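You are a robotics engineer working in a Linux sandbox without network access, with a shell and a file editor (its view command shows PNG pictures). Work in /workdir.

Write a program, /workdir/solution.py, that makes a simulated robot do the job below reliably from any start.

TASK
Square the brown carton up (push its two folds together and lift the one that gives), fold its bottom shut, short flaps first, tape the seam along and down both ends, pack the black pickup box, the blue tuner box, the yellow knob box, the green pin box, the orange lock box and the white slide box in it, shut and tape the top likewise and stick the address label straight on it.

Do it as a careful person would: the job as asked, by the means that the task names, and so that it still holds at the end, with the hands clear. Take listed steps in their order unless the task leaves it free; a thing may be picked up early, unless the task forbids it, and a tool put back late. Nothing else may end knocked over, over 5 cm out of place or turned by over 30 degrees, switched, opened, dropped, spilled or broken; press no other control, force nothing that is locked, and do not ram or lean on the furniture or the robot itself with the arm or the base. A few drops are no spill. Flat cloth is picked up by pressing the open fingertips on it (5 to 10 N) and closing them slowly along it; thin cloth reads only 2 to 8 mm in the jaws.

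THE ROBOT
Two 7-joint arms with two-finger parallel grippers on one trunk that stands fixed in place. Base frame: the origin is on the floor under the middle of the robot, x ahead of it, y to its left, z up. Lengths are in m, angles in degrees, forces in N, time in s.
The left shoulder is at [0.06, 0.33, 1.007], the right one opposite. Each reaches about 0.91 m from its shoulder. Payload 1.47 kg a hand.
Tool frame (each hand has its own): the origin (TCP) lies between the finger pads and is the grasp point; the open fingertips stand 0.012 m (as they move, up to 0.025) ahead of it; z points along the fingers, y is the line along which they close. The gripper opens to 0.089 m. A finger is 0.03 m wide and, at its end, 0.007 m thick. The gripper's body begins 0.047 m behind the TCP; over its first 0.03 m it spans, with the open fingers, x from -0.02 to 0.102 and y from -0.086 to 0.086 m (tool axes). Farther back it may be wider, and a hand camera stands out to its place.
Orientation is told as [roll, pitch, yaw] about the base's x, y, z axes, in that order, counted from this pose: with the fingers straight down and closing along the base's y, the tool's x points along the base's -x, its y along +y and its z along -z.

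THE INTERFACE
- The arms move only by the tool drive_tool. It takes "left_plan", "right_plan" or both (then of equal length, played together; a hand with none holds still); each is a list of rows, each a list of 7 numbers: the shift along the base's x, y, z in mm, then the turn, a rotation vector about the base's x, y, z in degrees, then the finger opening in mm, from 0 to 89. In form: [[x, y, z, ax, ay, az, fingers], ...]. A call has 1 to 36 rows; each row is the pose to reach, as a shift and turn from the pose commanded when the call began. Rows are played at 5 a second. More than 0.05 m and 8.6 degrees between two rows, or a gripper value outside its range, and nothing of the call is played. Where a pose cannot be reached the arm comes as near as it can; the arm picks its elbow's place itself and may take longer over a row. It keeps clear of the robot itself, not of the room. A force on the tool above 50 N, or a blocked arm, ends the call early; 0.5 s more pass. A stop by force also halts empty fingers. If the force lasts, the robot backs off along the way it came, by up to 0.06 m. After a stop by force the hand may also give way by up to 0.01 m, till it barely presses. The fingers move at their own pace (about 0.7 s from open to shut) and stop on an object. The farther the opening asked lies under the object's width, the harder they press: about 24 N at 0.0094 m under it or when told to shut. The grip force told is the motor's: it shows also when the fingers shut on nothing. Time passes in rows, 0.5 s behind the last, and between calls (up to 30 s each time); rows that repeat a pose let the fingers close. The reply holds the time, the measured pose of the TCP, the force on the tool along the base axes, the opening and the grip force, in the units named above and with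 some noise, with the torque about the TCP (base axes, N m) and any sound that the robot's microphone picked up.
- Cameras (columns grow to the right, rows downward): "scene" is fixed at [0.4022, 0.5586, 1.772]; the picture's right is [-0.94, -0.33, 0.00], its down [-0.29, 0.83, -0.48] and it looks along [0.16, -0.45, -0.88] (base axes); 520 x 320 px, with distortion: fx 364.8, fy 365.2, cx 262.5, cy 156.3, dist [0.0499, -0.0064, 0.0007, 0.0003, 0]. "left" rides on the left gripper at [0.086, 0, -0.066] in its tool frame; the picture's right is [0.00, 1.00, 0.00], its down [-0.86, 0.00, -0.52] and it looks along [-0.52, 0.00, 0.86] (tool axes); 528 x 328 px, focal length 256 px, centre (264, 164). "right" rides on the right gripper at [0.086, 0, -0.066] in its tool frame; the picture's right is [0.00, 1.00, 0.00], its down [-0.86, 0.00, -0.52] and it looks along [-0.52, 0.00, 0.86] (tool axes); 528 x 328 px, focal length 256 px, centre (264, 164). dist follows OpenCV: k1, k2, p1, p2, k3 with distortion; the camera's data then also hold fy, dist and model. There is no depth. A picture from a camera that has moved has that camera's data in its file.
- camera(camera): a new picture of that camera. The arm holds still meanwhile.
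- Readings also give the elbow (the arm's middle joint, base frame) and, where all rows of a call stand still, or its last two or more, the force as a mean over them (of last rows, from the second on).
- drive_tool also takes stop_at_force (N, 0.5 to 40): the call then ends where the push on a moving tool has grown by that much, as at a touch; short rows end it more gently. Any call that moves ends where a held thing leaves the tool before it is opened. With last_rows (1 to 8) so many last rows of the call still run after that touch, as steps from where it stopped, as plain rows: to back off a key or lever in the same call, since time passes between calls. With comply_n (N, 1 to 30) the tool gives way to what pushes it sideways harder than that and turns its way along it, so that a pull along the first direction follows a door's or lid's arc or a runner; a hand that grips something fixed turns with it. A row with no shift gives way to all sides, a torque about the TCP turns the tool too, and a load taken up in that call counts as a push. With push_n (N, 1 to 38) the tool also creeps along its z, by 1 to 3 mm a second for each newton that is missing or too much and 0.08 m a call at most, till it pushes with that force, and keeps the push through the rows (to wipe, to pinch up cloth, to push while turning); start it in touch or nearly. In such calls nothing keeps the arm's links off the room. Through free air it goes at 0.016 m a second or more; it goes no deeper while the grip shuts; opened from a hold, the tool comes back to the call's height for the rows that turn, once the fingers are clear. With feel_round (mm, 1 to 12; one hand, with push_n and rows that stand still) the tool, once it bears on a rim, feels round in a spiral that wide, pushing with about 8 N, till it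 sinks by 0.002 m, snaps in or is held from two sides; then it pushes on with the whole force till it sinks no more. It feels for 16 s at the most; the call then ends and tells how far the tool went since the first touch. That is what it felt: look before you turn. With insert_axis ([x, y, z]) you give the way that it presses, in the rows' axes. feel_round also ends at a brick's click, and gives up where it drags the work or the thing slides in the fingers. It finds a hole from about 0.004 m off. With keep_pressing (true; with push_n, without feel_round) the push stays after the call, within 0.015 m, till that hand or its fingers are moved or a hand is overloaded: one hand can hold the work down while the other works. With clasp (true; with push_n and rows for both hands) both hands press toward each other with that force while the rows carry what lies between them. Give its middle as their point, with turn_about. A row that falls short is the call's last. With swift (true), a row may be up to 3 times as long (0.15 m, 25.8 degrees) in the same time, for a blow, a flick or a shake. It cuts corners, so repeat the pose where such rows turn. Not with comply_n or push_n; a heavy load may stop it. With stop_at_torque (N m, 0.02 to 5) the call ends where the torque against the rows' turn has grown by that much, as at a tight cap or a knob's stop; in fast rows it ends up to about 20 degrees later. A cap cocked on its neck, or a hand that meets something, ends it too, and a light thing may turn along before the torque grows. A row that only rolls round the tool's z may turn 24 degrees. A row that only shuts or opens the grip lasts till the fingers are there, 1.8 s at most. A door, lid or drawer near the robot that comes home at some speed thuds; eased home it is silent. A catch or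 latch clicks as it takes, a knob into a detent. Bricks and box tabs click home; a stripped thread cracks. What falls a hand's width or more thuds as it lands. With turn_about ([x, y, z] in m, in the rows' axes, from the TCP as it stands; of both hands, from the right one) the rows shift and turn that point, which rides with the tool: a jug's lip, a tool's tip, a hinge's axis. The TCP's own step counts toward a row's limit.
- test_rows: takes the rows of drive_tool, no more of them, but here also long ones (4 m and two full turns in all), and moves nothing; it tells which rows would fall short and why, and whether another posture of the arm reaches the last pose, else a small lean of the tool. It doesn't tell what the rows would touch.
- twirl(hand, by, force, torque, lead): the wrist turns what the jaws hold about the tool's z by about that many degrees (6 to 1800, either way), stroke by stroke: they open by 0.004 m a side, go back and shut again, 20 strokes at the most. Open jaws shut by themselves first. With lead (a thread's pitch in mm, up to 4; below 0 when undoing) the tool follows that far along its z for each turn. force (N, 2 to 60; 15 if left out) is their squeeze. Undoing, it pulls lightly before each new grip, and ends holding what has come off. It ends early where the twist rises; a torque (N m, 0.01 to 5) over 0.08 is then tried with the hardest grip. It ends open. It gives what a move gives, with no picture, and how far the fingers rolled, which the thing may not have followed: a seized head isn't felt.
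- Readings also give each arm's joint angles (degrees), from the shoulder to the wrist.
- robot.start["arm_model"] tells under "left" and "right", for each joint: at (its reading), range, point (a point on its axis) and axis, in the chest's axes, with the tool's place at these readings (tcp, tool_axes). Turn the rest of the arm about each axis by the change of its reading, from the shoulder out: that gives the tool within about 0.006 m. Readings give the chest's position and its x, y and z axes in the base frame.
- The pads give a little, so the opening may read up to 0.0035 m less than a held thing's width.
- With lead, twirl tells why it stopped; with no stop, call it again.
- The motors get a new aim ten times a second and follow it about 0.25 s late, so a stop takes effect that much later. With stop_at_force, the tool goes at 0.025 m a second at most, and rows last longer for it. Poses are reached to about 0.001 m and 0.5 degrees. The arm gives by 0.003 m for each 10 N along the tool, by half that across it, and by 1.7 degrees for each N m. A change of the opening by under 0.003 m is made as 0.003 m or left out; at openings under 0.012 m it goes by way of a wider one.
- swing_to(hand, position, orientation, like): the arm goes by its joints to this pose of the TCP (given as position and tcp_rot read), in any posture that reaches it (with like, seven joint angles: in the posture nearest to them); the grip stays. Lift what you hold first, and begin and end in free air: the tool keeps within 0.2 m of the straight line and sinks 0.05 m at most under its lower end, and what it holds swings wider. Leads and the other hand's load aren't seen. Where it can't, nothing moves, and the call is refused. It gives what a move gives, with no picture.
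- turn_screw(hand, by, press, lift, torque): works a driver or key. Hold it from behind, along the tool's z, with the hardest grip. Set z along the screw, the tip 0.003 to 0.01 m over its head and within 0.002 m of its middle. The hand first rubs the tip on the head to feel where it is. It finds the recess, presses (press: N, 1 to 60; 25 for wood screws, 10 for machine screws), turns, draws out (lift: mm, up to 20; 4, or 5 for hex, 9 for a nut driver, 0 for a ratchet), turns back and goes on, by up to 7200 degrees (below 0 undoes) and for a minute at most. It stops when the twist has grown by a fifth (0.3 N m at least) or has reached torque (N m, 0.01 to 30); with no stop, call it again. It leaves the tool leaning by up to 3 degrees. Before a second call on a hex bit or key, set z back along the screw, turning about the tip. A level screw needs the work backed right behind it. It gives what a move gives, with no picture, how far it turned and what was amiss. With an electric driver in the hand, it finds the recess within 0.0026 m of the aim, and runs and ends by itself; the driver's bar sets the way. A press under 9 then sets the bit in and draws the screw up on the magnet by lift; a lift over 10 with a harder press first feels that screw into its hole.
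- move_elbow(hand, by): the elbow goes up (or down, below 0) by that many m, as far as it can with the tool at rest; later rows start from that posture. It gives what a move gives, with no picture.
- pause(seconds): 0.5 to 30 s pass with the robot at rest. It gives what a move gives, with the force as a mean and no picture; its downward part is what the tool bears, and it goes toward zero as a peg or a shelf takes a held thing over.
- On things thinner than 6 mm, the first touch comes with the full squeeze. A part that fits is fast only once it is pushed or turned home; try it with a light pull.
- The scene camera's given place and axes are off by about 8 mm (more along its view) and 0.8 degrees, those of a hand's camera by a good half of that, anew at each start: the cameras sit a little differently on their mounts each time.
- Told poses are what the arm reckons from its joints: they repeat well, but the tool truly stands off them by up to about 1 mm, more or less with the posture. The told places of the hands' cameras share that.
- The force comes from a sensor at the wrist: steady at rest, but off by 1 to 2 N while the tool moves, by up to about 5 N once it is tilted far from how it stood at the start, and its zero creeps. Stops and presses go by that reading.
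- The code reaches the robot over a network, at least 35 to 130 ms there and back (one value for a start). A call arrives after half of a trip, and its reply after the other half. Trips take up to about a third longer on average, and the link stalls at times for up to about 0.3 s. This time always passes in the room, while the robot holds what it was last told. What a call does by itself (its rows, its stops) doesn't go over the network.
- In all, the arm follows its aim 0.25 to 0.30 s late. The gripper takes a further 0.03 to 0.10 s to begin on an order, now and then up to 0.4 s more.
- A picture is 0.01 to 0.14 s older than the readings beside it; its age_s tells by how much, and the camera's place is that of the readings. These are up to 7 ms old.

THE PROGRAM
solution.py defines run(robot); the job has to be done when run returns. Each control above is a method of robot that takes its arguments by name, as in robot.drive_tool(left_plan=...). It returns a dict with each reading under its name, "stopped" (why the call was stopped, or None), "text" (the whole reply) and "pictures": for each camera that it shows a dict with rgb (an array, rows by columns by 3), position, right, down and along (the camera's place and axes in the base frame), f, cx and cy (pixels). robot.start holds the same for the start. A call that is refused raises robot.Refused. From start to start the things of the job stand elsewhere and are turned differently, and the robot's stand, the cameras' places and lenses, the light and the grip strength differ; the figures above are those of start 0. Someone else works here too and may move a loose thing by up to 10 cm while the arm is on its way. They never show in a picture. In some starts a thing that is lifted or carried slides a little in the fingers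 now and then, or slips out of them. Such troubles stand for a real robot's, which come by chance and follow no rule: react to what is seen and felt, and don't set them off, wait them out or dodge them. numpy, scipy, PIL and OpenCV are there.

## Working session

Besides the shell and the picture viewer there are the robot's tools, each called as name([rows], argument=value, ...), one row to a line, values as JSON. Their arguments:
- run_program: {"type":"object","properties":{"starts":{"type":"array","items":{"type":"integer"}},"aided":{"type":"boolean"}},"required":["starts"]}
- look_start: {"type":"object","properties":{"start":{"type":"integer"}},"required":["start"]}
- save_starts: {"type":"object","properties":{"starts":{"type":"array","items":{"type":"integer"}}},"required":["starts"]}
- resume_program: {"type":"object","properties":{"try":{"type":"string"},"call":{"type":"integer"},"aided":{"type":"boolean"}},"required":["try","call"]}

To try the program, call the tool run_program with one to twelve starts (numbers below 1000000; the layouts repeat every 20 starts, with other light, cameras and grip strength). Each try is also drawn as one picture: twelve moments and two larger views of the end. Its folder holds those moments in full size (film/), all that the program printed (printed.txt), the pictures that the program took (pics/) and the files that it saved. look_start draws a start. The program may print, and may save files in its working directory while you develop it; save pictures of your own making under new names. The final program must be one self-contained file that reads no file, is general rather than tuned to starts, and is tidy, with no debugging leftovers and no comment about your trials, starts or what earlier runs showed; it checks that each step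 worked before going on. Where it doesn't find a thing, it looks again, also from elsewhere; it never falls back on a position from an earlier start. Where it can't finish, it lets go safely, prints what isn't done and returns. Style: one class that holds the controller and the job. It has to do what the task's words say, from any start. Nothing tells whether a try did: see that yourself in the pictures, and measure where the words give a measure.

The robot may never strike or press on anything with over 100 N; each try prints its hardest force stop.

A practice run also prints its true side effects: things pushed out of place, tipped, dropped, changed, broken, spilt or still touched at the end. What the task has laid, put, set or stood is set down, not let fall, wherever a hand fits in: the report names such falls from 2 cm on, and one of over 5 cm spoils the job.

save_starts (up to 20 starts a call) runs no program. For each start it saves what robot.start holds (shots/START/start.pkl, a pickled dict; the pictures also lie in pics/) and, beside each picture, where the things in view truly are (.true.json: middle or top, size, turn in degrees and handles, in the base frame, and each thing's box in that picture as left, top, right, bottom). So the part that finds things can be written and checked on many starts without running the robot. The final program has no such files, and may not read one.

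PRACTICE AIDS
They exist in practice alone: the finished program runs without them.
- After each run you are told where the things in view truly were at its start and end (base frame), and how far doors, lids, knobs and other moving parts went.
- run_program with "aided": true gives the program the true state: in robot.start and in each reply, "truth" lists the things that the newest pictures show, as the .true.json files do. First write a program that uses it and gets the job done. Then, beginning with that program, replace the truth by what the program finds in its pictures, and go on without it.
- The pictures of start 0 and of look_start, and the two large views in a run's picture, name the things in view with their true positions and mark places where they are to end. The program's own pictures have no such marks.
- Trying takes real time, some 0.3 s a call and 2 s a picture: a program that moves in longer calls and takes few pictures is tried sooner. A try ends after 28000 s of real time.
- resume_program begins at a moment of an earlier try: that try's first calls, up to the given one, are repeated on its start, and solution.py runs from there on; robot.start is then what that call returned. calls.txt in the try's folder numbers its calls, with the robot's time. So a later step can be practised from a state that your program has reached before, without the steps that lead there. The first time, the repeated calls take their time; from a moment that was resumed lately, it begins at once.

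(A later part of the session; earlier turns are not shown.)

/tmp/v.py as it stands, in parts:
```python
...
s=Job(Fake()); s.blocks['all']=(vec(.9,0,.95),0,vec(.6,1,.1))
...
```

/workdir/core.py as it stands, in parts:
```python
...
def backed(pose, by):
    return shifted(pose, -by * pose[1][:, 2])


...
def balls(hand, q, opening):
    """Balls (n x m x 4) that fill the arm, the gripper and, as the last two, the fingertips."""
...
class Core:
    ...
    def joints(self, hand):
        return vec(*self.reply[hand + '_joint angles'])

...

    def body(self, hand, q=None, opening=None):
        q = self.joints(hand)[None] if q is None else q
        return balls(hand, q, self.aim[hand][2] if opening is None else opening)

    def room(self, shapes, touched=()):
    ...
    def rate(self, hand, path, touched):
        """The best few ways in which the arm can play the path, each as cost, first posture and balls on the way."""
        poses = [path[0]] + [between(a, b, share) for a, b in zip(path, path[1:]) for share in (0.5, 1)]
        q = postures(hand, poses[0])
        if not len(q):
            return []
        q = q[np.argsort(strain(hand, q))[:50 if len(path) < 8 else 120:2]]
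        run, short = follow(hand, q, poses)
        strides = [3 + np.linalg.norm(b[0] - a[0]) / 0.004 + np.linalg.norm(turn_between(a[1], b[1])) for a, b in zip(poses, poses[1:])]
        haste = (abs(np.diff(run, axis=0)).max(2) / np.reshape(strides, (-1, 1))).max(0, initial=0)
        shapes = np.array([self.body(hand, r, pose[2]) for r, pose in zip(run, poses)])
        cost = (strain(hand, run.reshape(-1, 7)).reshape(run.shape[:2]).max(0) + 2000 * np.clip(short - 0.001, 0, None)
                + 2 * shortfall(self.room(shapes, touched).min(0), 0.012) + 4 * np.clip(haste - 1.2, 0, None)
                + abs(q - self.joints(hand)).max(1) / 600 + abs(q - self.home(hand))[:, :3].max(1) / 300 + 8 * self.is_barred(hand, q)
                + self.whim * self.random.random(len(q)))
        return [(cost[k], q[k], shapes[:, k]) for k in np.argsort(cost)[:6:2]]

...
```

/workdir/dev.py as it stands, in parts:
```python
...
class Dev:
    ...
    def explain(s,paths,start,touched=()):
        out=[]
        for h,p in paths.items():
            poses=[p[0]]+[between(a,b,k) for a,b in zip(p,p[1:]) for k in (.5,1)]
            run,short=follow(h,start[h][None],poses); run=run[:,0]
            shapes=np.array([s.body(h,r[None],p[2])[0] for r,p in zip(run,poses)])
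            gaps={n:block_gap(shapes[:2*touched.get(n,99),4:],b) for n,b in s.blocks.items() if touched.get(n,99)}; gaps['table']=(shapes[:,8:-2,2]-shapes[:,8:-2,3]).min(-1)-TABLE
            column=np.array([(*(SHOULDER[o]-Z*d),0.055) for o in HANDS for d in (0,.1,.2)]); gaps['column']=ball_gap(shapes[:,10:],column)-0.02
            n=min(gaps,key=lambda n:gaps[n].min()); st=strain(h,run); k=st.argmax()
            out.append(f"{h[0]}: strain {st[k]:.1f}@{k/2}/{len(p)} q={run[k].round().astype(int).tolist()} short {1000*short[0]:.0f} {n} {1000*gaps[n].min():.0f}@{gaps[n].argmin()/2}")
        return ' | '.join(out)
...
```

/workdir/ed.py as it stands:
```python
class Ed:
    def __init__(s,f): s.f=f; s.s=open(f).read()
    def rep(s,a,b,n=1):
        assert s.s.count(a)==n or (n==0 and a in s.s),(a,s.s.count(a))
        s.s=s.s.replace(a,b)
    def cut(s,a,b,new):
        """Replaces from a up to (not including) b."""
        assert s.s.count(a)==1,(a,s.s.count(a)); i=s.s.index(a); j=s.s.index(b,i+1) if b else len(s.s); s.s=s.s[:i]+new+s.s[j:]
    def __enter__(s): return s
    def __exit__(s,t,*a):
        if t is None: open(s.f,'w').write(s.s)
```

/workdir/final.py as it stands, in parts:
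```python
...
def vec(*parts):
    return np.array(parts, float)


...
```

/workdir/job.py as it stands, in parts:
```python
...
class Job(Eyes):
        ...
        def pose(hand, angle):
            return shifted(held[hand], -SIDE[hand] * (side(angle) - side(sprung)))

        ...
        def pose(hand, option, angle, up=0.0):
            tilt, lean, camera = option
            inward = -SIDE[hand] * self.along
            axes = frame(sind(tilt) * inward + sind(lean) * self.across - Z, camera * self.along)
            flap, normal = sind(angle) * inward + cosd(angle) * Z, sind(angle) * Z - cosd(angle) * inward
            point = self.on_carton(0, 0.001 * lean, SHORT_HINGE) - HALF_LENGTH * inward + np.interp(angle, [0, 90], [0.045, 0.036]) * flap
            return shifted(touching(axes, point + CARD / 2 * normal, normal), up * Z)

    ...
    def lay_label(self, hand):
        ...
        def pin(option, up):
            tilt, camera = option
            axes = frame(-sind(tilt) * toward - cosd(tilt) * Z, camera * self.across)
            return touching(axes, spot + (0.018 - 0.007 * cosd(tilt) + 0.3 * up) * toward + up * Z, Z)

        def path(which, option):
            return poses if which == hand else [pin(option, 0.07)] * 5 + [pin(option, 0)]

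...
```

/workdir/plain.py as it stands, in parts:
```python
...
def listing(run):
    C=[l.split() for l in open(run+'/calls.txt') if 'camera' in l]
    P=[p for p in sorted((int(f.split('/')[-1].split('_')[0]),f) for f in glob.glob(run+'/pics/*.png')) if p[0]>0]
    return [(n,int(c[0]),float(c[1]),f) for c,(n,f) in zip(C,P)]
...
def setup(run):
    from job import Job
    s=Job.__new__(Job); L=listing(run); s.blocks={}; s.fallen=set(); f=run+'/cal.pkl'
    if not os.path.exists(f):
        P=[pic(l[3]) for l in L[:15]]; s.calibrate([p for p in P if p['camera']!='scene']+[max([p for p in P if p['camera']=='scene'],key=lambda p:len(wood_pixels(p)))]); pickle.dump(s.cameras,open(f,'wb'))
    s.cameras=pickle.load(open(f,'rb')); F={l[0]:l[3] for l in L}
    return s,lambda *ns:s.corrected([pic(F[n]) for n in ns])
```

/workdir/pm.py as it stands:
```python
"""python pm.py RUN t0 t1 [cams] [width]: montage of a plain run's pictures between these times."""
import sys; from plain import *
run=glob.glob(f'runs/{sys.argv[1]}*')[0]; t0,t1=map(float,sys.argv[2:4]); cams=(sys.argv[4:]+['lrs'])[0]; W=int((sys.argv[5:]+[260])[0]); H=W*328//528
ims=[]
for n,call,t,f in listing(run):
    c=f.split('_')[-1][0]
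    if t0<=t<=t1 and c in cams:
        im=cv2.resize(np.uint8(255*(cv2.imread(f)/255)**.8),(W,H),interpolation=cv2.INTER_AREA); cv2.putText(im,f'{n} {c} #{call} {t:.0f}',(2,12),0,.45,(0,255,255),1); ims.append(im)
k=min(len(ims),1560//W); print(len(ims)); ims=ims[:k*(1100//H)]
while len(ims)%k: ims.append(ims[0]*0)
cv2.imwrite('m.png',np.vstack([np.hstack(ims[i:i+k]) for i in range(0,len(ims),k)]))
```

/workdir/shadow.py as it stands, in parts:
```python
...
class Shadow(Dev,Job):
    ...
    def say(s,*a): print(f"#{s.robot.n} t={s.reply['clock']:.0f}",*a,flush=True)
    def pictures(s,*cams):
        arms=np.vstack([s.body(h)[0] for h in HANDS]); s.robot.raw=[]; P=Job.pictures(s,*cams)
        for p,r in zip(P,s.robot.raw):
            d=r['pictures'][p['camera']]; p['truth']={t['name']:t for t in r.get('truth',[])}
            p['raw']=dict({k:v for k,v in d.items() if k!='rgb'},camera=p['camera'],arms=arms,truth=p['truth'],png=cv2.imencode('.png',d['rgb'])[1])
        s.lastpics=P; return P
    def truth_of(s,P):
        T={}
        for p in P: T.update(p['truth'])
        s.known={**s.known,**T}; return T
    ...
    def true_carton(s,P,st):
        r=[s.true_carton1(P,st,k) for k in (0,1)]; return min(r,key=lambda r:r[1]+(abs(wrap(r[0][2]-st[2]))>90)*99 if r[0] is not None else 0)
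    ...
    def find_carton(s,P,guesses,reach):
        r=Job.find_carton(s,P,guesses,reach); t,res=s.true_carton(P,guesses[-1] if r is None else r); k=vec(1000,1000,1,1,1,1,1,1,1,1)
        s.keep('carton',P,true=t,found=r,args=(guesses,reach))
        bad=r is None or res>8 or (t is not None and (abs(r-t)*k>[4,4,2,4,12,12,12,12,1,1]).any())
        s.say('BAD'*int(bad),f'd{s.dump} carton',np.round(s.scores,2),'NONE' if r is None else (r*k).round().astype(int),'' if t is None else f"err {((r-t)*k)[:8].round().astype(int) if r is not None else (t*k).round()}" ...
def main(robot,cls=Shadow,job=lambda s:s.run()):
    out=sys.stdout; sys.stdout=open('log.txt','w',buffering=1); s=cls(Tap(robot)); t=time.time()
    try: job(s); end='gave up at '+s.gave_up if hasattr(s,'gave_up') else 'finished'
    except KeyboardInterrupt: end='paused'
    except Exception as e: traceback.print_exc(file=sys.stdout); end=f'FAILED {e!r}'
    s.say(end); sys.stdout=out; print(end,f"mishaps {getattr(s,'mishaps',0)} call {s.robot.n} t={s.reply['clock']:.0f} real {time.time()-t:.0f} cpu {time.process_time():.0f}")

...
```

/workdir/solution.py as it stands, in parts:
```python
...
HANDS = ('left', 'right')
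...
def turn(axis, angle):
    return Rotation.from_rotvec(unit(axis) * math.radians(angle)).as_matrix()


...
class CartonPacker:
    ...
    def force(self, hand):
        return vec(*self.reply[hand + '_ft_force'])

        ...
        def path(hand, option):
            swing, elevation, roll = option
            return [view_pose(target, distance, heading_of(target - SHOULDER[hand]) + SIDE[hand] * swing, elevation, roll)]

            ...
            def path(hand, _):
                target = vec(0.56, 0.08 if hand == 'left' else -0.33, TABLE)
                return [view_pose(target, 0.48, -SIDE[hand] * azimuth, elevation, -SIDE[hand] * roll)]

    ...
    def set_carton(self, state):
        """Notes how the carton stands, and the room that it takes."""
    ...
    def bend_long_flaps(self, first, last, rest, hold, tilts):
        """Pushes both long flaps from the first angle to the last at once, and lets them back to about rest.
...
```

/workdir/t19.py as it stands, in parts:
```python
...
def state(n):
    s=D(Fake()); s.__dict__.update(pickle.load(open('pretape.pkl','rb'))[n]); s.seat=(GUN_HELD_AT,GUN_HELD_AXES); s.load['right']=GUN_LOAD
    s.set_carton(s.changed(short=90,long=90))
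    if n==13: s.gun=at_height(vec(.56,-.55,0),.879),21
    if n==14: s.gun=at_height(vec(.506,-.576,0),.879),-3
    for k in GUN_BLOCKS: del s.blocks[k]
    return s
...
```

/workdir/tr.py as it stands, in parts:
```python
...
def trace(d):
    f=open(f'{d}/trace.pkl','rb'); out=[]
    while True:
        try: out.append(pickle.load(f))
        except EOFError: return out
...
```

View /workdir/m.png

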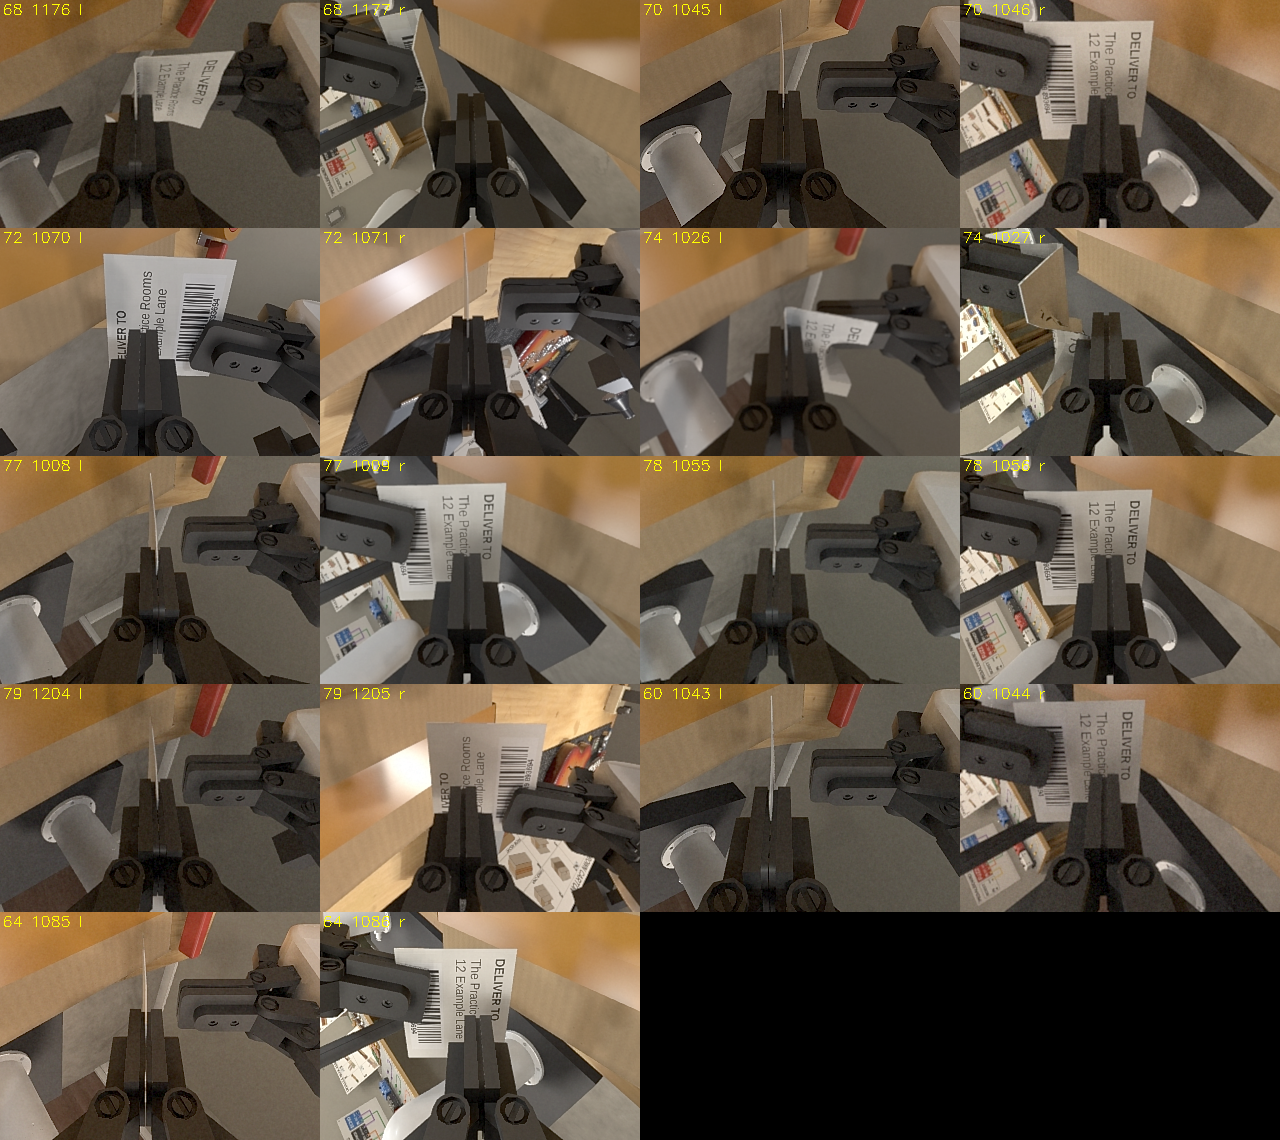

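```bash
cd /workdir; cat > /tmp/e.py <<'E'
from ed import Ed
with Ed('core.py') as e:
    e.rep("""        q = self.joints(hand)[None] if q is None else q
        return balls(hand, q, self.aim[hand][2] if opening is None else opening)
""","""        \"\"\"The arm's balls. Those of fingertips that carry the label are large enough to hold it.\"\"\"
        shapes = balls(hand, self.joints(hand)[None] if q is None else q, self.aim[hand][2])
        shapes[:, -2:, 3] += 0.045 * (hand == self.label_hand and hand in self.busy)
        return shapes
""")
    e.rep("def body(self, hand, q=None, opening=None):","def body(self, hand, q=None):")
    e.rep("shapes = np.array([self.body(hand, r, pose[2]) for r, pose in zip(run, poses)])","shapes = np.array([balls(hand, r, pose[2]) for r, pose in zip(run, poses)])")
with Ed('job.py') as e:
    e.rep("return poses if which == hand else [pin(option, 0.07)] * 5 + [pin(option, 0)]","return poses if which == hand else [backed(pin(option, 0.07), 0.07)] * 5 + [pin(option, 0)]")
E
PYTHONPATH=. python /tmp/e.py; grep -n "\.body(" *.py | grep -v "^final\|^solution\|^t[0-9_]" | cut -c1-170; sed -i 's/s.body(h,r\[None\],p\[2\])\[0\]/balls(h,r[None],p[2])[0]/' dev.py
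python - <<'E'
from plain import *
for st in (72,77):
    L=listing(f'runs/099_start{st}')
    C=[l.split() for l in open(f'runs/099_start{st}/calls.txt')]
    P=[(int(c[0]),float(c[1])) for c,b in zip(C[1:],C) if c[3]=='pause' and float(c[1])-float(b[1])>2.9]
    print(st,P)
E
```

```text
core.py:427:            found[hand] = [] if hand in options else [(0, None, None, self.body(hand))]
core.py:429:                found[hand].append((0.1, None, self.home(hand), self.body(hand, self.home(hand)[None])))
core.py:481:            shapes = self.body(hand, way)
core.py:504:                    ways.append((hand, *self.route(hand, now[hand], goal, self.body(other, now[other][None]))))
dev.py:19:            shapes=np.array([s.body(h,r[None],p[2])[0] for r,p in zip(run,poses)])
dev.py:26:        a,b=s.body('left')[0],s.body('right')[0]; d=np.linalg.norm(a[:,None,:3]-b[None,:,:3],axis=-1)-a[:,None,3]-b[None,:,3]
dev.py:59:        arms=np.vstack([s.body(h)[0] for h in HANDS]); out=[]
eyes.py:101:        arms = np.vstack([self.body(hand)[0] for hand in HANDS])
shadow.py:48:        arms=np.vstack([s.body(h)[0] for h in HANDS]); s.robot.raw=[]; P=Job.pictures(s,*cams)
72 [(88, 141.8), (149, 245.1), (176, 295.0), (222, 365.9), (255, 411.4), (545, 855.3), (775, 1252.9), (801, 1294.1)]
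77 [(89, 141.7), (124, 205.6), (151, 253.6), (177, 291.4), (451, 712.5), (644, 1061.0), (702, 1151.6), (741, 1208.5)]
```

```bash
cd /workdir; sed -n 176,225p runs/099_start72/calls.txt | awk '{printf "%s:%s:%s ", $1,$2,substr($4,1,3)}'; python pm.py 099_start72 300 385 lr 380; cp m.png m1.png;  python pm.py 099_start77 1075 1230 lr 380; cp m.png m2.png; python -c "
import cv2,numpy as np
cv2.imwrite('m.png',cv2.imread('m1.png'))"
```

```text
176:295.0:pau 177:297.4:dri 178:299.2:dri 179:300.7:swi 180:302.0:swi 181:303.5:swi 182:304.9:swi 183:306.4:swi 184:307.8:swi 185:309.2:dri 186:309.2:cam 187:309.3:cam 188:309.4:cam 189:312.4:swi 190:313.6:swi 191:315.0:swi 192:316.4:swi 193:318.7:swi 194:320.1:dri 195:320.2:cam 196:320.3:cam 197:320.3:cam 198:323.1:dri 199:326.4:dri 200:328.4:dri 201:330.4:dri 202:331.9:swi 203:333.1:swi 204:334.5:swi 205:335.8:swi 206:337.2:swi 207:338.7:dri 208:338.7:cam 209:338.8:cam 210:338.9:cam 211:342.0:swi 212:343.3:swi 213:344.6:swi 214:346.0:swi 215:347.4:swi 216:348.9:swi 217:350.3:dri 218:350.3:cam 219:350.4:cam 220:350.5:cam 221:355.3:dri 222:365.9:pau 223:368.3:dri 224:369.4:dri 225:370.9:swi 10
16
```

View /workdir/m1.png

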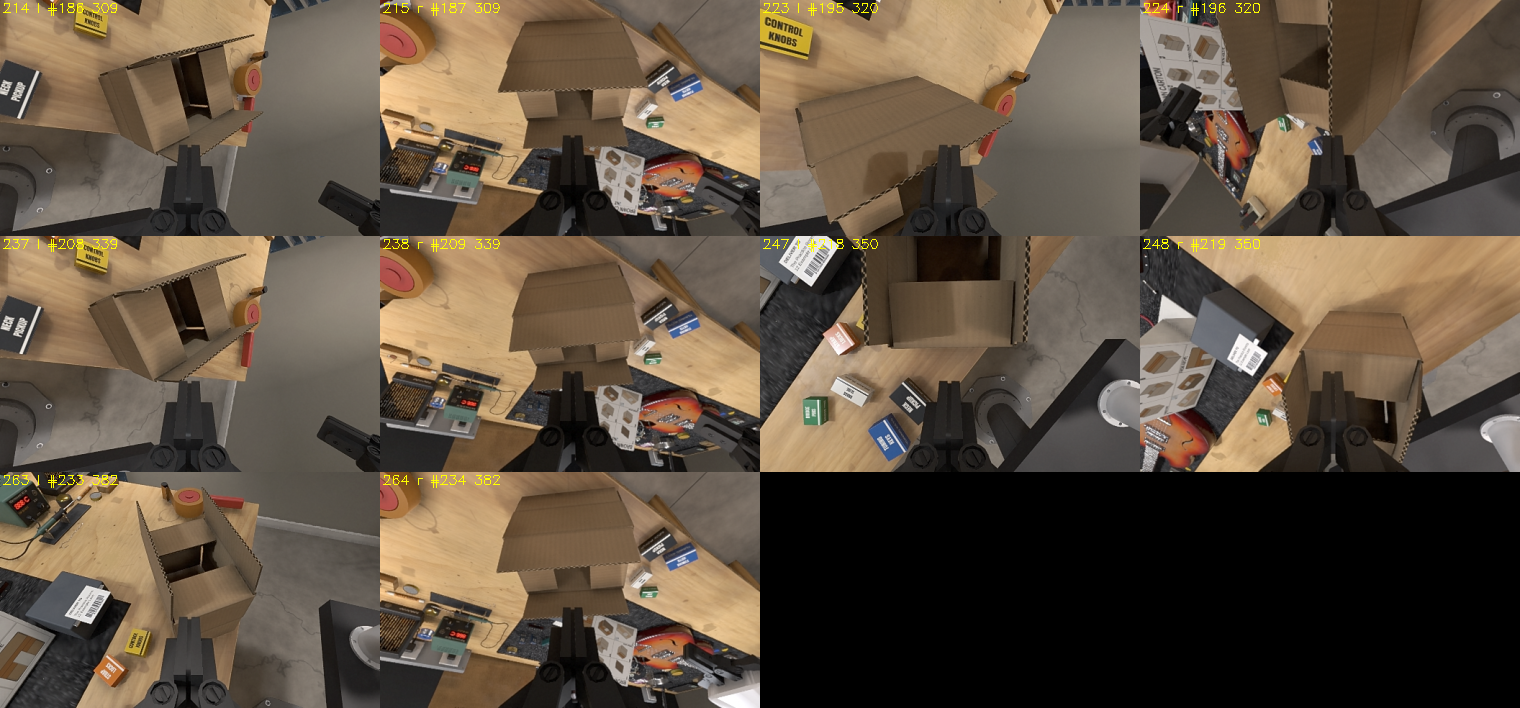

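```bash
cd /workdir; grep -al "long flap still stands" runs/09*/log.txt; for d in $(grep -al "long flap still stands" runs/09[5-8]*/log.txt); do echo "== $d"; grep -a -B7 -A1 "long flap still stands" $d | cut -c1-200 | head -14; done; cat tr.py
```

```text
runs/093_start48/log.txt
runs/096_start41/log.txt
runs/096_start43/log.txt
runs/096_start58/log.txt
== runs/096_start41/log.txt
#811 t=1308 RECOVER
   look: [(25, 50, -90), (25, 50, 180)] cost 0.9 L 0.5 R 0.5 gap 165
#823 t=1323  d74 carton [0.51 1.  ] [ 575 -240  -61   92   87   89  -33    2    0    1] err [ 0  3  1  0  1  2 -8 -2] 
   fold_short_flaps: [(21, 0, 1), (10, 0, 1)] cost 1.2 L 0.4 R 0.5 gap 29
#833 t=1335  d75 there True [ 0.51  0.49  1.28 -2.94  0.26 -0.17] true off [ 0 -2 -1  0 -1 -2  8  2]
   look: [(25, 50, -90), (25, 50, 180)] cost 0.9 L 0.5 R 0.4 gap 163
#847 t=1365  d76 carton [0.54 1.  ] [ 575 -240  -61   92   89   90  -30    5    0    1] err [ 0  2  1  0  0  3 -5  0] 
Could not fold the long top flaps: a long flap still stands up
#847 t=1365 RECOVER
== runs/096_start43/log.txt
#794 t=1281 RECOVER
   look: [(25, 50, -90), (25, 50, 180)] cost 1.0 L 0.5 R 0.6 gap 176
#806 t=1295  d72 carton [0.56 1.  ] [ 573 -146  -61   90   85   90  -23    4    0    1] err [ 1  1  0  0  1  1 -1 -1] 
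   fold_short_flaps: [(21, 0, -1), (10, 0, 1)] cost 1.1 L 0.6 R 0.5 gap 82
#815 t=1305  d73 there True [ 0.53  0.54 -2.41  1.24 -0.35 -0.61] true off [-1 -1  0  0 -1 -1  1  1]
   look: [(25, 50, 180), (25, 50, 90)] cost 0.9 L 0.5 R 0.4 gap 174
#827 t=1331  d74 carton [0.54 1.  ] [ 572 -146  -61   91   87   88  -23    3    0    1] err [-1  1  0  1  0  0  0 -2] 
Could not fold the long top flaps: a long flap still stands up
#827 t=1331 RECOVER
== runs/096_start58/log.txt
#956 t=1558 RECOVER
   look: [(25, 50, -90), (25, 50, 180)] cost 0.9 L 0.5 R 0.5 gap 171
#968 t=1573  d95 carton [0.55 1.  ] [ 540 -242  -66   92   88   89  -31    3    0    1] err [ 0  1  0  1  1  3  0 -2] 
   fold_short_flaps: [(21, 0, 1), (21, 0, 1)] cost 0.9 L 0.4 R 0.4 gap 48
#979 t=1587  d96 there True [ 0.5   0.5  -1.19 -1.89  0.3  -1.17] true off [ 0 -1  0 -1 -1 -3  0  2]
   look: [(25, 50, 90), (25, 50, 180)] cost 0.9 L 0.5 R 0.4 gap 244
#994 t=1618  d97 carton [0.48 1.  ] [ 539 -243  -65   92   91   89  -31    2    0    1] err [-1  0  1  1  2  2 -1 -2] 
Could not fold the long top flaps: a long flap still stands up
#994 t=1618 RECOVER
import pickle,glob,sys; from core import *
np.set_printoptions(linewidth=220,suppress=True)
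def trace(d):
    f=open(f'{d}/trace.pkl','rb'); out=[]
    while True:
        try: out.append(pickle.load(f))
        except EOFError: return out
def swings(pattern):
    for d in sorted(glob.glob(pattern)):
        last=None
        for n,k,a,r in trace(d):
            if k=='swing_to' and last: h=a['hand']; yield d,n,h,vec(*last[h+'_joint angles']),vec(*a['like']),r if isinstance(r,str) else vec(*r[h+'_joint angles']),vec(*last[HANDS[h=='left']+'_joint angles']),last
            if isinstance(r,dict) and 'left_joint angles' in r: last=r
```

```bash
cd /workdir; cat > t46.py <<'E'
from tr import *
import re
for d in sorted(glob.glob('runs/09[3-7]_*')):
    try: T=trace(d)
    except Exception as e: continue
    log=open(d+'/log.txt',errors='ignore').read()
    opts=re.findall(r'bend_long_flaps: (\[.*?\]) cost ([\d.]+) L [\d.]+ R [\d.]+ gap (-?\d+)',log); k=0
    for i,(n,name,a,r) in enumerate(T):
        if name=='drive_tool' and a.get('stop_at_force')==16 and isinstance(r,dict):
            b=T[i-1][3]; why=r['stopped']
            if why or 0: print(d[5:],n,opts[k] if k<len(opts) else '',re.findall(r'stopped in row \d+',r['text']),why[:60],'L',vec(*r['left_ft_force']),'R',vec(*r['right_ft_force']),r.get('heard'))
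            k+=1
E
python t46.py; grep -ah "bend_long_flaps" runs/09[6-7]_*/log.txt | sed 's/cost.*//' | sort | uniq -c
```

```text
093_start48 850 ('[(-0.03, 30.0, 1.0), (-0.03, 35.0, -1.0)]', '1.8', '33') ['stopped in row 9'] stopped in row 9 (right hand): the force on the tool changed L [2.7 0.2 1.8] R [-2.4  0.1  5. ] None
093_start51 495 ('[(-0.03, 40.0, 1.0), (-0.03, 25.0, -1.0)]', '1.7', '45') ['stopped in row 13'] stopped in row 13 (left hand): the force on the tool changed L [-3.4 -1.9  2.5] R [1.8 2.3 1.2] None
093_start51 523 ('[(-0.03, 40.0, 1.0), (-0.03, 25.0, -1.0)]', '1.2', '47') ['stopped in row 13'] stopped in row 13 (left hand): the force on the tool changed L [-2.3 -1.1  0.9] R [1.5 1.9 1.8] None
093_start51 552 ('[(-0.03, 30.0, 1.0), (-0.03, 35.0, -1.0)]', '1.0', '44') ['stopped in row 19'] stopped in row 19 (left hand): the force on the tool changed L [-1.7 -0.6  2.1] R [0.5 1.8 0.4] None
093_start51 578 ('[(-0.03, 40.0, 1.0), (-0.03, 35.0, -1.0)]', '1.1', '53') ['stopped in row 17'] stopped in row 17 (left hand): the force on the tool changed L [-4.6 -0.3  3.8] R [-0.9  2.4  3.7] None
096_start41 811 ('[(-0.03, 30.0, 1.0), (-0.03, 35.0, -1.0)]', '2.1', '33') ['stopped in row 9'] stopped in row 9 (right hand): the force on the tool changed L [0.7 2.2 0.1] R [-3.3 -0.9  3.7] None
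096_start43 794 ('[(-0.03, 30.0, 1.0), (-0.03, 35.0, -1.0)]', '1.9', '33') ['stopped in row 9'] stopped in row 9 (right hand): the force on the tool changed L [ 3.1 -0.6 -0.3] R [-3.2 -3.8  2. ] None
096_start58 956 ('[(-0.03, 30.0, 1.0), (-0.03, 35.0, -1.0)]', '2.0', '33') ['stopped in row 9'] stopped in row 9 (right hand): the force on the tool changed L [1.  0.6 2.1] R [-0.6 -2.8  4.8] None
      6    bend_long_flaps: [(-0.03, 28.0, 1.0), (-0.03, 25.0, -1.0)] 
      3    bend_long_flaps: [(-0.03, 28.0, 1.0), (-0.03, 35.0, 1.0)] 
      4    bend_long_flaps: [(-0.03, 30.0, 1.0), (-0.03, 35.0, -1.0)] 
     10    bend_long_flaps: [(-0.03, 30.0, 1.0), (-0.03, 35.0, 1.0)] 
      5    bend_long_flaps: [(-0.03, 40.0, 1.0), (-0.03, 25.0, 1.0)] 
      2    bend_long_flaps: [(-0.03, 40.0, 1.0), (-0.03, 35.0, -1.0)] 
      3    bend_long_flaps: [(-0.03, 40.0, 1.0), (-0.03, 35.0, 1.0)] 
```

```bash
cd /workdir; cat > longtest.py <<'E'
import sys; sys.path.insert(0,'/workdir')
from shadow import *
import plain,os
class T(Shadow):
    def both(s,pose,values,**o):
        if o.get('stop_at_force')!=16: return Shadow.both(s,pose,values,**o)
        for k,v in enumerate(values):
            r=Shadow.both(s,pose,[v],**o); F=[(s.force(h)@turn(Z,s.heading)).round(1) for h in HANDS]
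            P=s.pictures('left','right','scene') if k<10 else s.pictures('scene'); t,_=s.true_carton(P,s.state); Tr=s.truth_of(P)
            s.say(k+1,round(v),'F',*F,'carton',((t-s.state)[:2]@turn(Z,s.heading)[:2,:2]*1000).round(),t[2:8].round(),'tilt',Tr.get('brown carton',{}).get('tilt'),r)
            if r: return r
def run(robot):
    def job(s):
        os.chdir('/workdir'); q,get=plain.setup('runs/099_start72'); s.cameras=q.cameras
        P=get(214,215,216); os.chdir(here)
        s.set_carton(q.find_carton(P,[vec(.52,-.2,-63,90,85,85,0,0,0,0)],.2)); s.say(s.state.round(3))
        s.bend_long_flaps(min(s.state[6:8]) - 15, 96, 40, 3, (30, 40, 20))
    here=os.getcwd(); main(robot,T,job)
E
cp longtest.py solution.py
```

```text
(no output)
```

resume_program(try="099_start72", call=188, aided=true)

```text
start 72: the program ran to its end; ended at 368 s after 80 calls; force stops 0; side effects: none; picture: runs/100_start72/film.png
truly, at the start (base frame, m): brown carton middle [0.594, -0.297, 0.852], turned -81.0 degrees; black pickup box middle [0.519, -0.087, 0.866], turned -98.0 degrees; brown carton inside top [0.555, -0.303, 0.923], turned -81.0 degrees; blue tuner box middle [0.498, 0.041, 0.865], turned -21.0 degrees; yellow knob box middle [0.597, -0.107, 0.863], turned -86.0 degrees; green pin box middle [0.649, 0.091, 0.861], turned -54.0 degrees; orange lock box middle [0.688, -0.062, 0.863], turned -18.0 degrees; white slide box middle [0.612, 0.007, 0.865], turned 7.0 degrees; address label middle [0.77, -0.161, 0.932], turned -90.0 degrees; brown carton left bottom flap middle [0.512, -0.274, 0.858], turned to 0.0 degrees (shut 90.0, open 0.0); brown carton front bottom flap middle [0.513, -0.31, 0.852], turned to 0.0 degrees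 (shut 90.0, open 0.0); brown carton left wall middle [0.589, -0.263, 0.858], turned to 2.0 degrees (shut 90.0, open 0.0); brown carton back bottom flap middle [0.534, -0.448, 0.861], turned to 0.0 degrees (shut 90.0, open 0.0)
truly, at the end (base frame, m): brown carton middle [0.499, -0.328, 0.966], turned -58.0 degrees; black pickup box middle [0.505, -0.048, 0.866], turned -8.0 degrees; brown carton inside top [0.559, -0.29, 1.006], turned -58.0 degrees; blue tuner box middle [0.498, 0.041, 0.865], turned -21.0 degrees; yellow knob box middle [0.658, -0.13, 0.863], turned -85.0 degrees; green pin box middle [0.649, 0.091, 0.861], turned -54.0 degrees; orange lock box middle [0.688, -0.062, 0.863], turned -18.0 degrees; white slide box middle [0.612, 0.007, 0.865], turned 7.0 degrees; address label middle [0.77, -0.161, 0.932], turned -90.0 degrees; brown carton front bottom flap middle [0.521, -0.314, 1.036], turned to 47.6 degrees (shut 90.0, open 0.0); brown carton left bottom flap middle [0.522, -0.23, 1.01], turned to 86.5 degrees (shut 90.0, open 0.0); brown carton left wall middle [0.503, -0.2, 0.966], turned to 89.9 degrees (shut 90.0, open 0.0); brown carton back bottom flap middle [0.598, -0.266, 1.037], turned to 46.5 degrees (shut 90.0, open 0.0); brown carton right bottom flap middle [0.597, -0.351, 1.005], turned to 95.8 degrees (shut 90.0, open 0.0); brown carton back wall middle [0.62, -0.252, 0.966], turned to 90.1 degrees (shut 90.0, open 0.0); brown carton right wall middle [0.616, -0.381, 0.966], turned to 89.9 degrees (shut 90.0, open 0.0)
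truly, parts that move: brown carton left bottom flap turns from 90 (shut) to 0 (open) degrees: 0 at the start, 0 to 134.7 on the way, 86.5 at the end; brown carton front bottom flap turns from 90 (shut) to 0 (open) degrees: 0 at the start, 0 to 85.8 on the way, 47.6 at the end; brown carton left wall turns from 90 (shut) to 0 (open) degrees: 2 at the start, 2 to 135 on the way, 89.9 at the end; brown carton back bottom flap turns from 90 (shut) to 0 (open) degrees: 0 at the start, -1.9 to 83.3 on the way, 46.5 at the end; brown carton left top flap turns from 90 (shut) to 0 (open) degrees: 0 at the start, -0.4 to 0 on the way, -0.4 at the end; brown carton back wall turns from 90 (shut) to 0 (open) degrees: 178 at the start, 45 to 178 on the way, 90.1 at the end; brown carton front top flap turns from 90 (shut) to 0 (open) degrees: 0 at the start, -0.4 to 1.4 on the way, 1 at the end; brown carton back top flap turns from 90 (shut) to 0 (open) degrees: 0 at the start, 0 to 2.1 on the way, 0.1 at the end
finished mishaps 0 call 80 t=367 real 56 cpu 19
```

```bash
cd /workdir; cut -c1-200 runs/100_start72/log.txt
```

```text
#0 t=308 [  0.561  -0.293 -58.484  87.889  83.103  95.27    2.067  -2.93    0.      0.   ]
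   bend_long_flaps: [(-0.03, 40.0, 1.0), (-0.03, 35.0, 1.0)] cost 1.2 L 0.7 R 0.3 gap 35
#9 t=329  d1 there True [0.48 0.47] true off [-1  4  0  2 -2  1 -1  2]
#14 t=333 1 -12 F [-0.1  0.1 -0.3] [ 0.  -0.7 -0.1] carton [-4.  1.] [-59.  90.  81.  96.   1.  -1.] tilt 90 False
#18 t=334 2 -6 F [ 0.1 -0.1  0. ] [-0.3 -1.  -0.7] carton [-4.  1.] [-59.  90.  81.  96.   1.  -1.] tilt 90 False
#22 t=335 3 0 F [ 0.1  0.4 -0.2] [-0.5 -1.1 -0.9] carton [-4. -0.] [-58.  89.  81.  96.   1.  -0.] tilt 90 False
#26 t=336 4 6 F [0.1 2.4 0. ] [-0.6 -3.  -0.9] carton [-4.  0.] [-57.  88.  81.  96.   5.   4.] tilt 90 False
#30 t=338 5 12 F [0.1 4.3 0.3] [-0.4 -4.8 -0.1] carton [-4.  0.] [-57.  88.  81.  96.   9.   7.] tilt 90 False
#34 t=339 6 18 F [ 0.3  5.9 -0.2] [-0.4 -6.8  1.8] carton [-4.  0.] [-57.  89.  81.  96.  14.  11.] tilt 90 False
#38 t=340 7 24 F [0.  7.9 0.5] [-0.7 -8.2  1.4] carton [-4.  1.] [-58.  90.  81.  96.  18.  15.] tilt 90 False
#42 t=341 8 30 F [-2.2  7.9  1.5] [ 1.  -8.9  2.8] carton [-3.  1.] [-58.  90.  82.  96.  23.  19.] tilt 90 False
#46 t=342 9 36 F [-1.  11.   3.8] [ -0.1 -12.5   4.8] carton [-3.  1.] [-58.  90.  82.  96.  27.  20.] tilt 90 False
#50 t=343 10 42 F [ 1.9 13.5  5.3] [ -1.1 -14.4   5.9] carton [-3.  1.] [-58.  90.  83.  96.  32.  22.] tilt 90 False
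#52 t=344 11 48 F [-0.7  6.2  2.7] [ 0.2 -6.8  3.6] carton [-3.  0.] [-58.  90.  86.  96.  42.  36.] tilt 90 False
#54 t=346 12 54 F [-1.2  6.5  3.9] [ 0.6 -6.6  3.5] carton [-3.  0.] [-58.  90.  86.  96.  49.  42.] tilt 90 False
#56 t=346 13 60 F [0.9 6.5 3.7] [ 1.2 -5.9  4.6] carton [-3. -0.] [-58.  90.  87.  96.  54.  48.] tilt 90 False
#58 t=347 14 66 F [0.3 5.7 4.4] [ 0.7 -6.4  4.7] carton [-3. -0.] [-58.  90.  87.  96.  58.  54.] tilt 90 False
#60 t=348 15 72 F [-2.   5.4  4.4] [ 1.7 -5.7  5.1] carton [-3.  0.] [-58.  90.  88.  96.  62.  60.] tilt 90 False
#62 t=349 16 78 F [-0.5  5.3  4.5] [ 1.  -6.2  5.1] carton [-3.  0.] [-58.  90.  88.  96.  68.  66.] tilt 90 False
#64 t=350 17 84 F [-0.7  4.4  4.5] [ 0.7 -5.   5.3] carton [-3.  0.] [-58.  90.  88.  96.  73.  72.] tilt 90 False
#66 t=351 18 90 F [-1.5  4.1  5. ] [ 0.6 -4.9  5.6] carton [-3.  1.] [-58.  90.  89.  96.  79.  79.] tilt 90 False
#68 t=352 19 96 F [-1.1  4.   5. ] [ 0.4 -4.3  5.6] carton [-3.  1.] [-58.  90.  89.  96.  84.  82.] tilt 90 False
   look: [(25, 50, -90), (25, 50, 180)] cost 0.9 L 0.5 R 0.4 gap 158
#80 t=367  d2 carton [0.58 1.  ] [ 561 -290  -58   90   88   97   48   48    0    0] err [2 0 0 0 1 2 0 1] 
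#80 t=367 finished
```

```bash
cd /workdir; python - <<'E'
from plain import *
print([(n,c,t,f[-9:]) for n,c,t,f in listing('runs/099_start77') if 1061<t<1110])
E
sed -n 644,680p runs/099_start77/calls.txt | awk '{printf "%s:%s:%s ", $1,$2,substr($4,1,3)}'
```

```text
[(692, 655, 1076.7, '_left.png'), (693, 656, 1076.9, 'right.png'), (694, 657, 1077.0, 'scene.png'), (709, 672, 1099.2, '_left.png'), (710, 673, 1099.3, 'right.png'), (711, 674, 1099.4, 'scene.png')]
644:1061.0:pau 645:1063.4:dri 646:1064.8:dri 647:1066.4:swi 648:1067.9:swi 649:1069.5:swi 650:1071.0:swi 651:1072.4:swi 652:1073.8:swi 653:1075.2:swi 654:1076.7:dri 655:1076.7:cam 656:1076.9:cam 657:1077.0:cam 658:1079.8:swi 659:1081.3:swi 660:1082.8:swi 661:1084.4:swi 662:1085.9:swi 663:1087.6:swi 664:1089.0:swi 665:1090.5:swi 666:1091.9:swi 667:1093.3:swi 668:1094.9:swi 669:1096.2:swi 670:1097.7:swi 671:1099.1:dri 672:1099.2:cam 673:1099.3:cam 674:1099.4:cam 675:1102.1:dri 676:1106.4:dri 677:1108.6:dri 678:1110.6:dri 679:1112.1:swi 680:1113.5:swi 
```

View /workdir/m2.png

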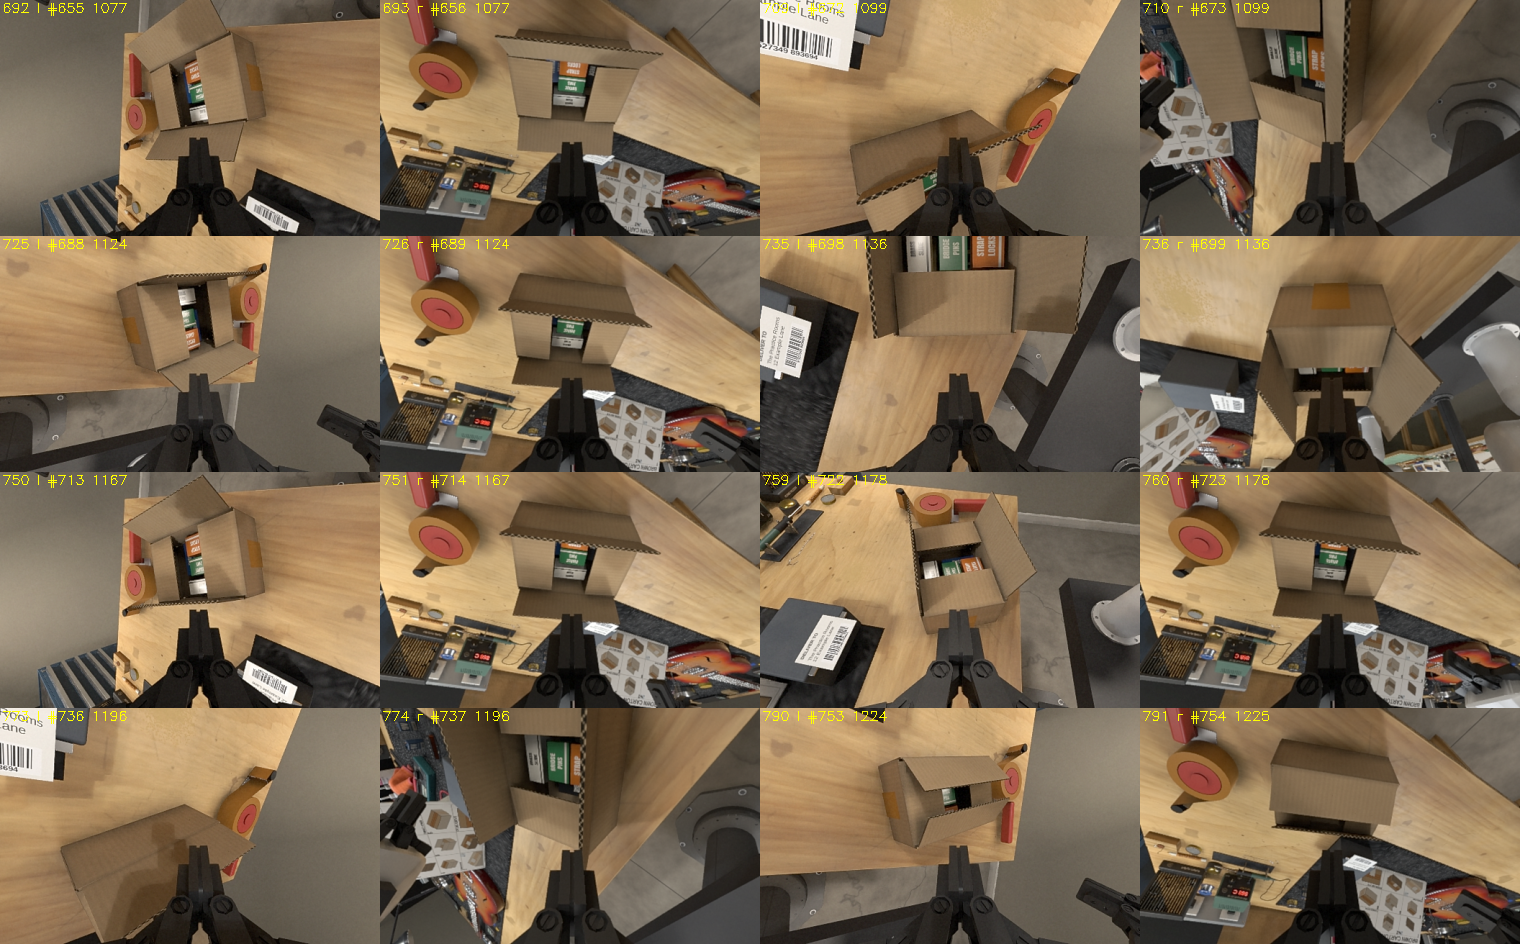

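```bash
cd /workdir; sed -i "s/099_start72/099_start77/; s/get(214,215,216)/get(692,693,694)/; s/vec(.52,-.2,-63,90,85,85,0,0,0,0)/vec(.52,-.15,-63,90,85,85,-45,-45,0,1)/; s/(30, 40, 20))/(30,))/; s/if k<10/if k<14/" longtest.py; cp longtest.py solution.py
```

```text
(no output)
```

resume_program(try="099_start77", call=657, aided=true)

```text
start 77: the program ran to its end; ended at 1160 s after 99 calls; force stops 0; side effects: none; picture: runs/101_start77/film.png
truly, at the start (base frame, m): brown carton middle [0.459, -0.167, 0.852], turned -75.0 degrees; black pickup box middle [0.411, 0.06, 0.866], turned -85.0 degrees; brown carton inside top [0.421, -0.177, 0.923], turned -75.0 degrees; blue tuner box middle [0.563, 0.18, 0.865], turned -104.0 degrees; yellow knob box middle [0.452, 0.202, 0.863], turned -163.0 degrees; green pin box middle [0.6, 0.084, 0.861], turned -84.0 degrees; orange lock box middle [0.582, 0.003, 0.863], turned -25.0 degrees; white slide box middle [0.386, 0.185, 0.865], turned -97.0 degrees; address label middle [0.67, -0.111, 0.932], turned -90.0 degrees; brown carton left bottom flap middle [0.375, -0.153, 0.858], turned to 0.0 degrees (shut 90.0, open 0.0); brown carton front bottom flap middle [0.381, -0.188, 0.852], turned to 0.0 degrees (shut 90.0, open 0.0); brown carton left wall middle [0.45, -0.133, 0.858], turned to 2.0 degrees (shut 90.0, open 0.0); brown carton back bottom flap middle [0.417, -0.323, 0.861], turned to 0.0 degrees (shut 90.0, open 0.0); brown carton left top flap middle [0.525, -0.113, 0.858], turned to 0.0 degrees (shut 90.0, open 0.0); brown carton back wall middle [0.495, -0.303, 0.861], turned to 178.0 degrees (shut 90.0, open 0.0); brown carton front top flap middle [0.538, -0.146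, 0.852], turned to 0.0 degrees (shut 90.0, open 0.0)
truly, at the end (base frame, m): brown carton middle [0.438, -0.324, 0.897], turned 111.0 degrees; blue tuner box middle [0.494, -0.334, 0.871], turned -158.0 degrees; green pin box middle [0.504, -0.295, 0.898], turned -68.0 degrees; orange lock box middle [0.464, -0.312, 0.9], turned -68.0 degrees; white slide box middle [0.545, -0.28, 0.894], turned -68.0 degrees; address label middle [0.67, -0.111, 0.932], turned -90.0 degrees; brown carton front top flap middle [0.461, -0.315, 0.969], turned to 44.4 degrees (shut 90.0, open 0.0); brown carton right top flap middle [0.479, -0.231, 0.941], turned to 87.2 degrees (shut 90.0, open 0.0); brown carton right wall middle [0.465, -0.198, 0.897], turned to 89.3 degrees (shut 90.0, open 0.0); brown carton back top flap middle [0.546, -0.28, 0.967], turned to 48.5 degrees (shut 90.0, open 0.0); brown carton left top flap middle [0.53, -0.364, 0.941], turned to 86.8 degrees (shut 90.0, open 0.0); brown carton back wall middle [0.571, -0.27, 0.897], turned to 90.7 degrees (shut 90.0, open 0.0); brown carton left wall middle [0.543, -0.397, 0.897], turned to 89.3 degrees (shut 90.0, open 0.0); brown carton left bottom flap middle [0.53, -0.364, 0.855], turned to 89.7 degrees (shut 90.0, open 0.0); label feeder middle [0.723, -0.111, 0.893], turned -90.0 degrees; red tape gun middle [0.568, -0.545, 0.879], turned 9.0 degrees
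truly, parts that move: brown carton left bottom flap turns from 90 (shut) to 0 (open) degrees: 0 at the start, 0 to 143.8 on the way, 89.7 at the end; brown carton front bottom flap turns from 90 (shut) to 0 (open) degrees: 0 at the start, 0 to 90.3 on the way, 90 at the end; brown carton left wall turns from 90 (shut) to 0 (open) degrees: 2 at the start, 2 to 135 on the way, 89.3 at the end; brown carton back bottom flap turns from 90 (shut) to 0 (open) degrees: 0 at the start, -2.3 to 90.3 on the way, 90 at the end; brown carton left top flap turns from 90 (shut) to 0 (open) degrees: 0 at the start, -0.6 to 143.4 on the way, 86.8 at the end; brown carton back wall turns from 90 (shut) to 0 (open) degrees: 178 at the start, 45 to 178 on the way, 90.7 at the end; brown carton front top flap turns from 90 (shut) to 0 (open) degrees: 0 at the start, -81 to 81.5 on the way, 44.4 at the end; brown carton right bottom flap turns from 90 (shut) to 0 (open) degrees: -0 at the start, -0 to 146 on the way, 89.7 at the end
finished mishaps 0 call 99 t=1160 real 77 cpu 19
```

```bash
cd /workdir; cut -c1-200 runs/101_start77/log.txt
```

```text
#0 t=1077 [  0.489  -0.3   -67.891  91.101  88.983  87.397 -48.143 -44.678   0.      1.   ]
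   bend_long_flaps: [(-0.03, 30.0, 1.0), (-0.03, 35.0, 1.0)] cost 2.2 L 0.7 R 1.2 gap 33
#17 t=1109  d1 there True [0.61 0.61] true off [-1 -1  0  0 -2 -1  1  2]
#22 t=1114 1 -55 F [0.1 0.7 0.4] [-1.  -1.9  1.5] carton [ 3. 14.] [-69.  91.  86.  86. -63. -37.] tilt 90 False
#26 t=1116 2 -46 F [-0.   1.   0.2] [-0.7 -3.7  3. ] carton [ 3. 15.] [-69.  91.  86.  86. -55. -30.] tilt 90 False
#30 t=1118 3 -38 F [-0.2  1.9 -0.1] [-0.6 -3.6  3.4] carton [ 4. 16.] [-69.  91.  86.  86. -47. -23.] tilt 90 False
#34 t=1119 4 -30 F [0.7 2.1 0.1] [-1.2 -6.1  6.6] carton [ 4. 16.] [-69.  91.  86.  86. -40. -14.] tilt 90 False
#38 t=1121 5 -21 F [ 0.4  2.3 -0.5] [-1.  -6.6  7.7] carton [ 4. 16.] [-69.  91.  86.  86. -34.  -7.] tilt 90 False
#42 t=1122 6 -13 F [ 0.2  2.7 -0.7] [-0.5 -8.2 11.2] carton [ 4. 16.] [-69.  91.  86.  86. -27.   0.] tilt 90 False
#46 t=1124 7 -5 F [ 0.6  3.8 -0.9] [-0.4 -7.8 13.8] carton [ 4. 16.] [-69.  91.  86.  86. -21.  12.] tilt 90 False
#50 t=1125 8 4 F [ 0.2  3.2 -0.4] [-0.9 -7.3 18.2] carton [ 4. 16.] [-69.  91.  86.  86. -14.  20.] tilt 90 False
#54 t=1127 9 12 F [ 0.5  4.2 -0.1] [ 0.  -5.7 21.1] carton [ 3. 16.] [-69.  91.  86.  86.  -7.  26.] tilt 90 False
#58 t=1128 10 21 F [1.3 3.5 1. ] [-0.1 -1.3 -2. ] carton [ 4. 15.] [-69.  91.  86.  86.   1.  33.] tilt 90 False
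#62 t=1129 11 29 F [0.3 5.  0.7] [-0.9 -2.2  1.5] carton [ 4. 15.] [-69.  91.  86.  86.   9.  38.] tilt 90 False
#66 t=1131 12 37 F [0.6 5.6 1.5] [-0.2 -3.1  1.2] carton [ 3. 15.] [-69.  91.  87.  86.  17.  43.] tilt 90 False
#70 t=1132 13 46 F [-0.1  6.1  2. ] [-0.8 -2.9  3.7] carton [ 3. 15.] [-69.  91.  87.  86.  27.  50.] tilt 90 False
#74 t=1133 14 54 F [0.4 5.3 2.6] [-0.2 -3.2  4.8] carton [ 3. 15.] [-69.  91.  88.  87.  35.  56.] tilt 90 False
#76 t=1135 15 62 F [0.2 4.9 3.1] [-0.5 -2.4  6.6] carton [ 3. 15.] [-69.  91.  88.  87.  43.  62.] tilt 90 False
#78 t=1136 16 71 F [0.  4.3 3.8] [-0.5 -2.1  8.3] carton [ 3. 15.] [-69.  91.  88.  88.  50.  69.] tilt 90 False
#80 t=1137 17 79 F [0.2 4.3 4. ] [-0.6 -1.4  9.5] carton [ 3. 15.] [-69.  91.  89.  88.  60.  75.] tilt 90 False
#82 t=1138 18 88 F [0.4 3.5 4.2] [-0.9  0.  10.1] carton [ 3. 15.] [-69.  91.  89.  89.  68.  82.] tilt 90 False
#84 t=1139 19 96 F [-0.6  3.   4.2] [1.  1.4 9.8] carton [ 3. 15.] [-69.  91.  89.  89.  79.  86.] tilt 90 False
   look: [(25, 50, -90), (25, 50, 180)] cost 1.0 L 0.5 R 0.6 gap 168
#99 t=1160  d2 carton [0.64 1.  ] [ 505 -296  -69   91   88   88   46   49    0    1] err [1 1 0 0 1 1 1 1] 
#99 t=1160 finished
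```

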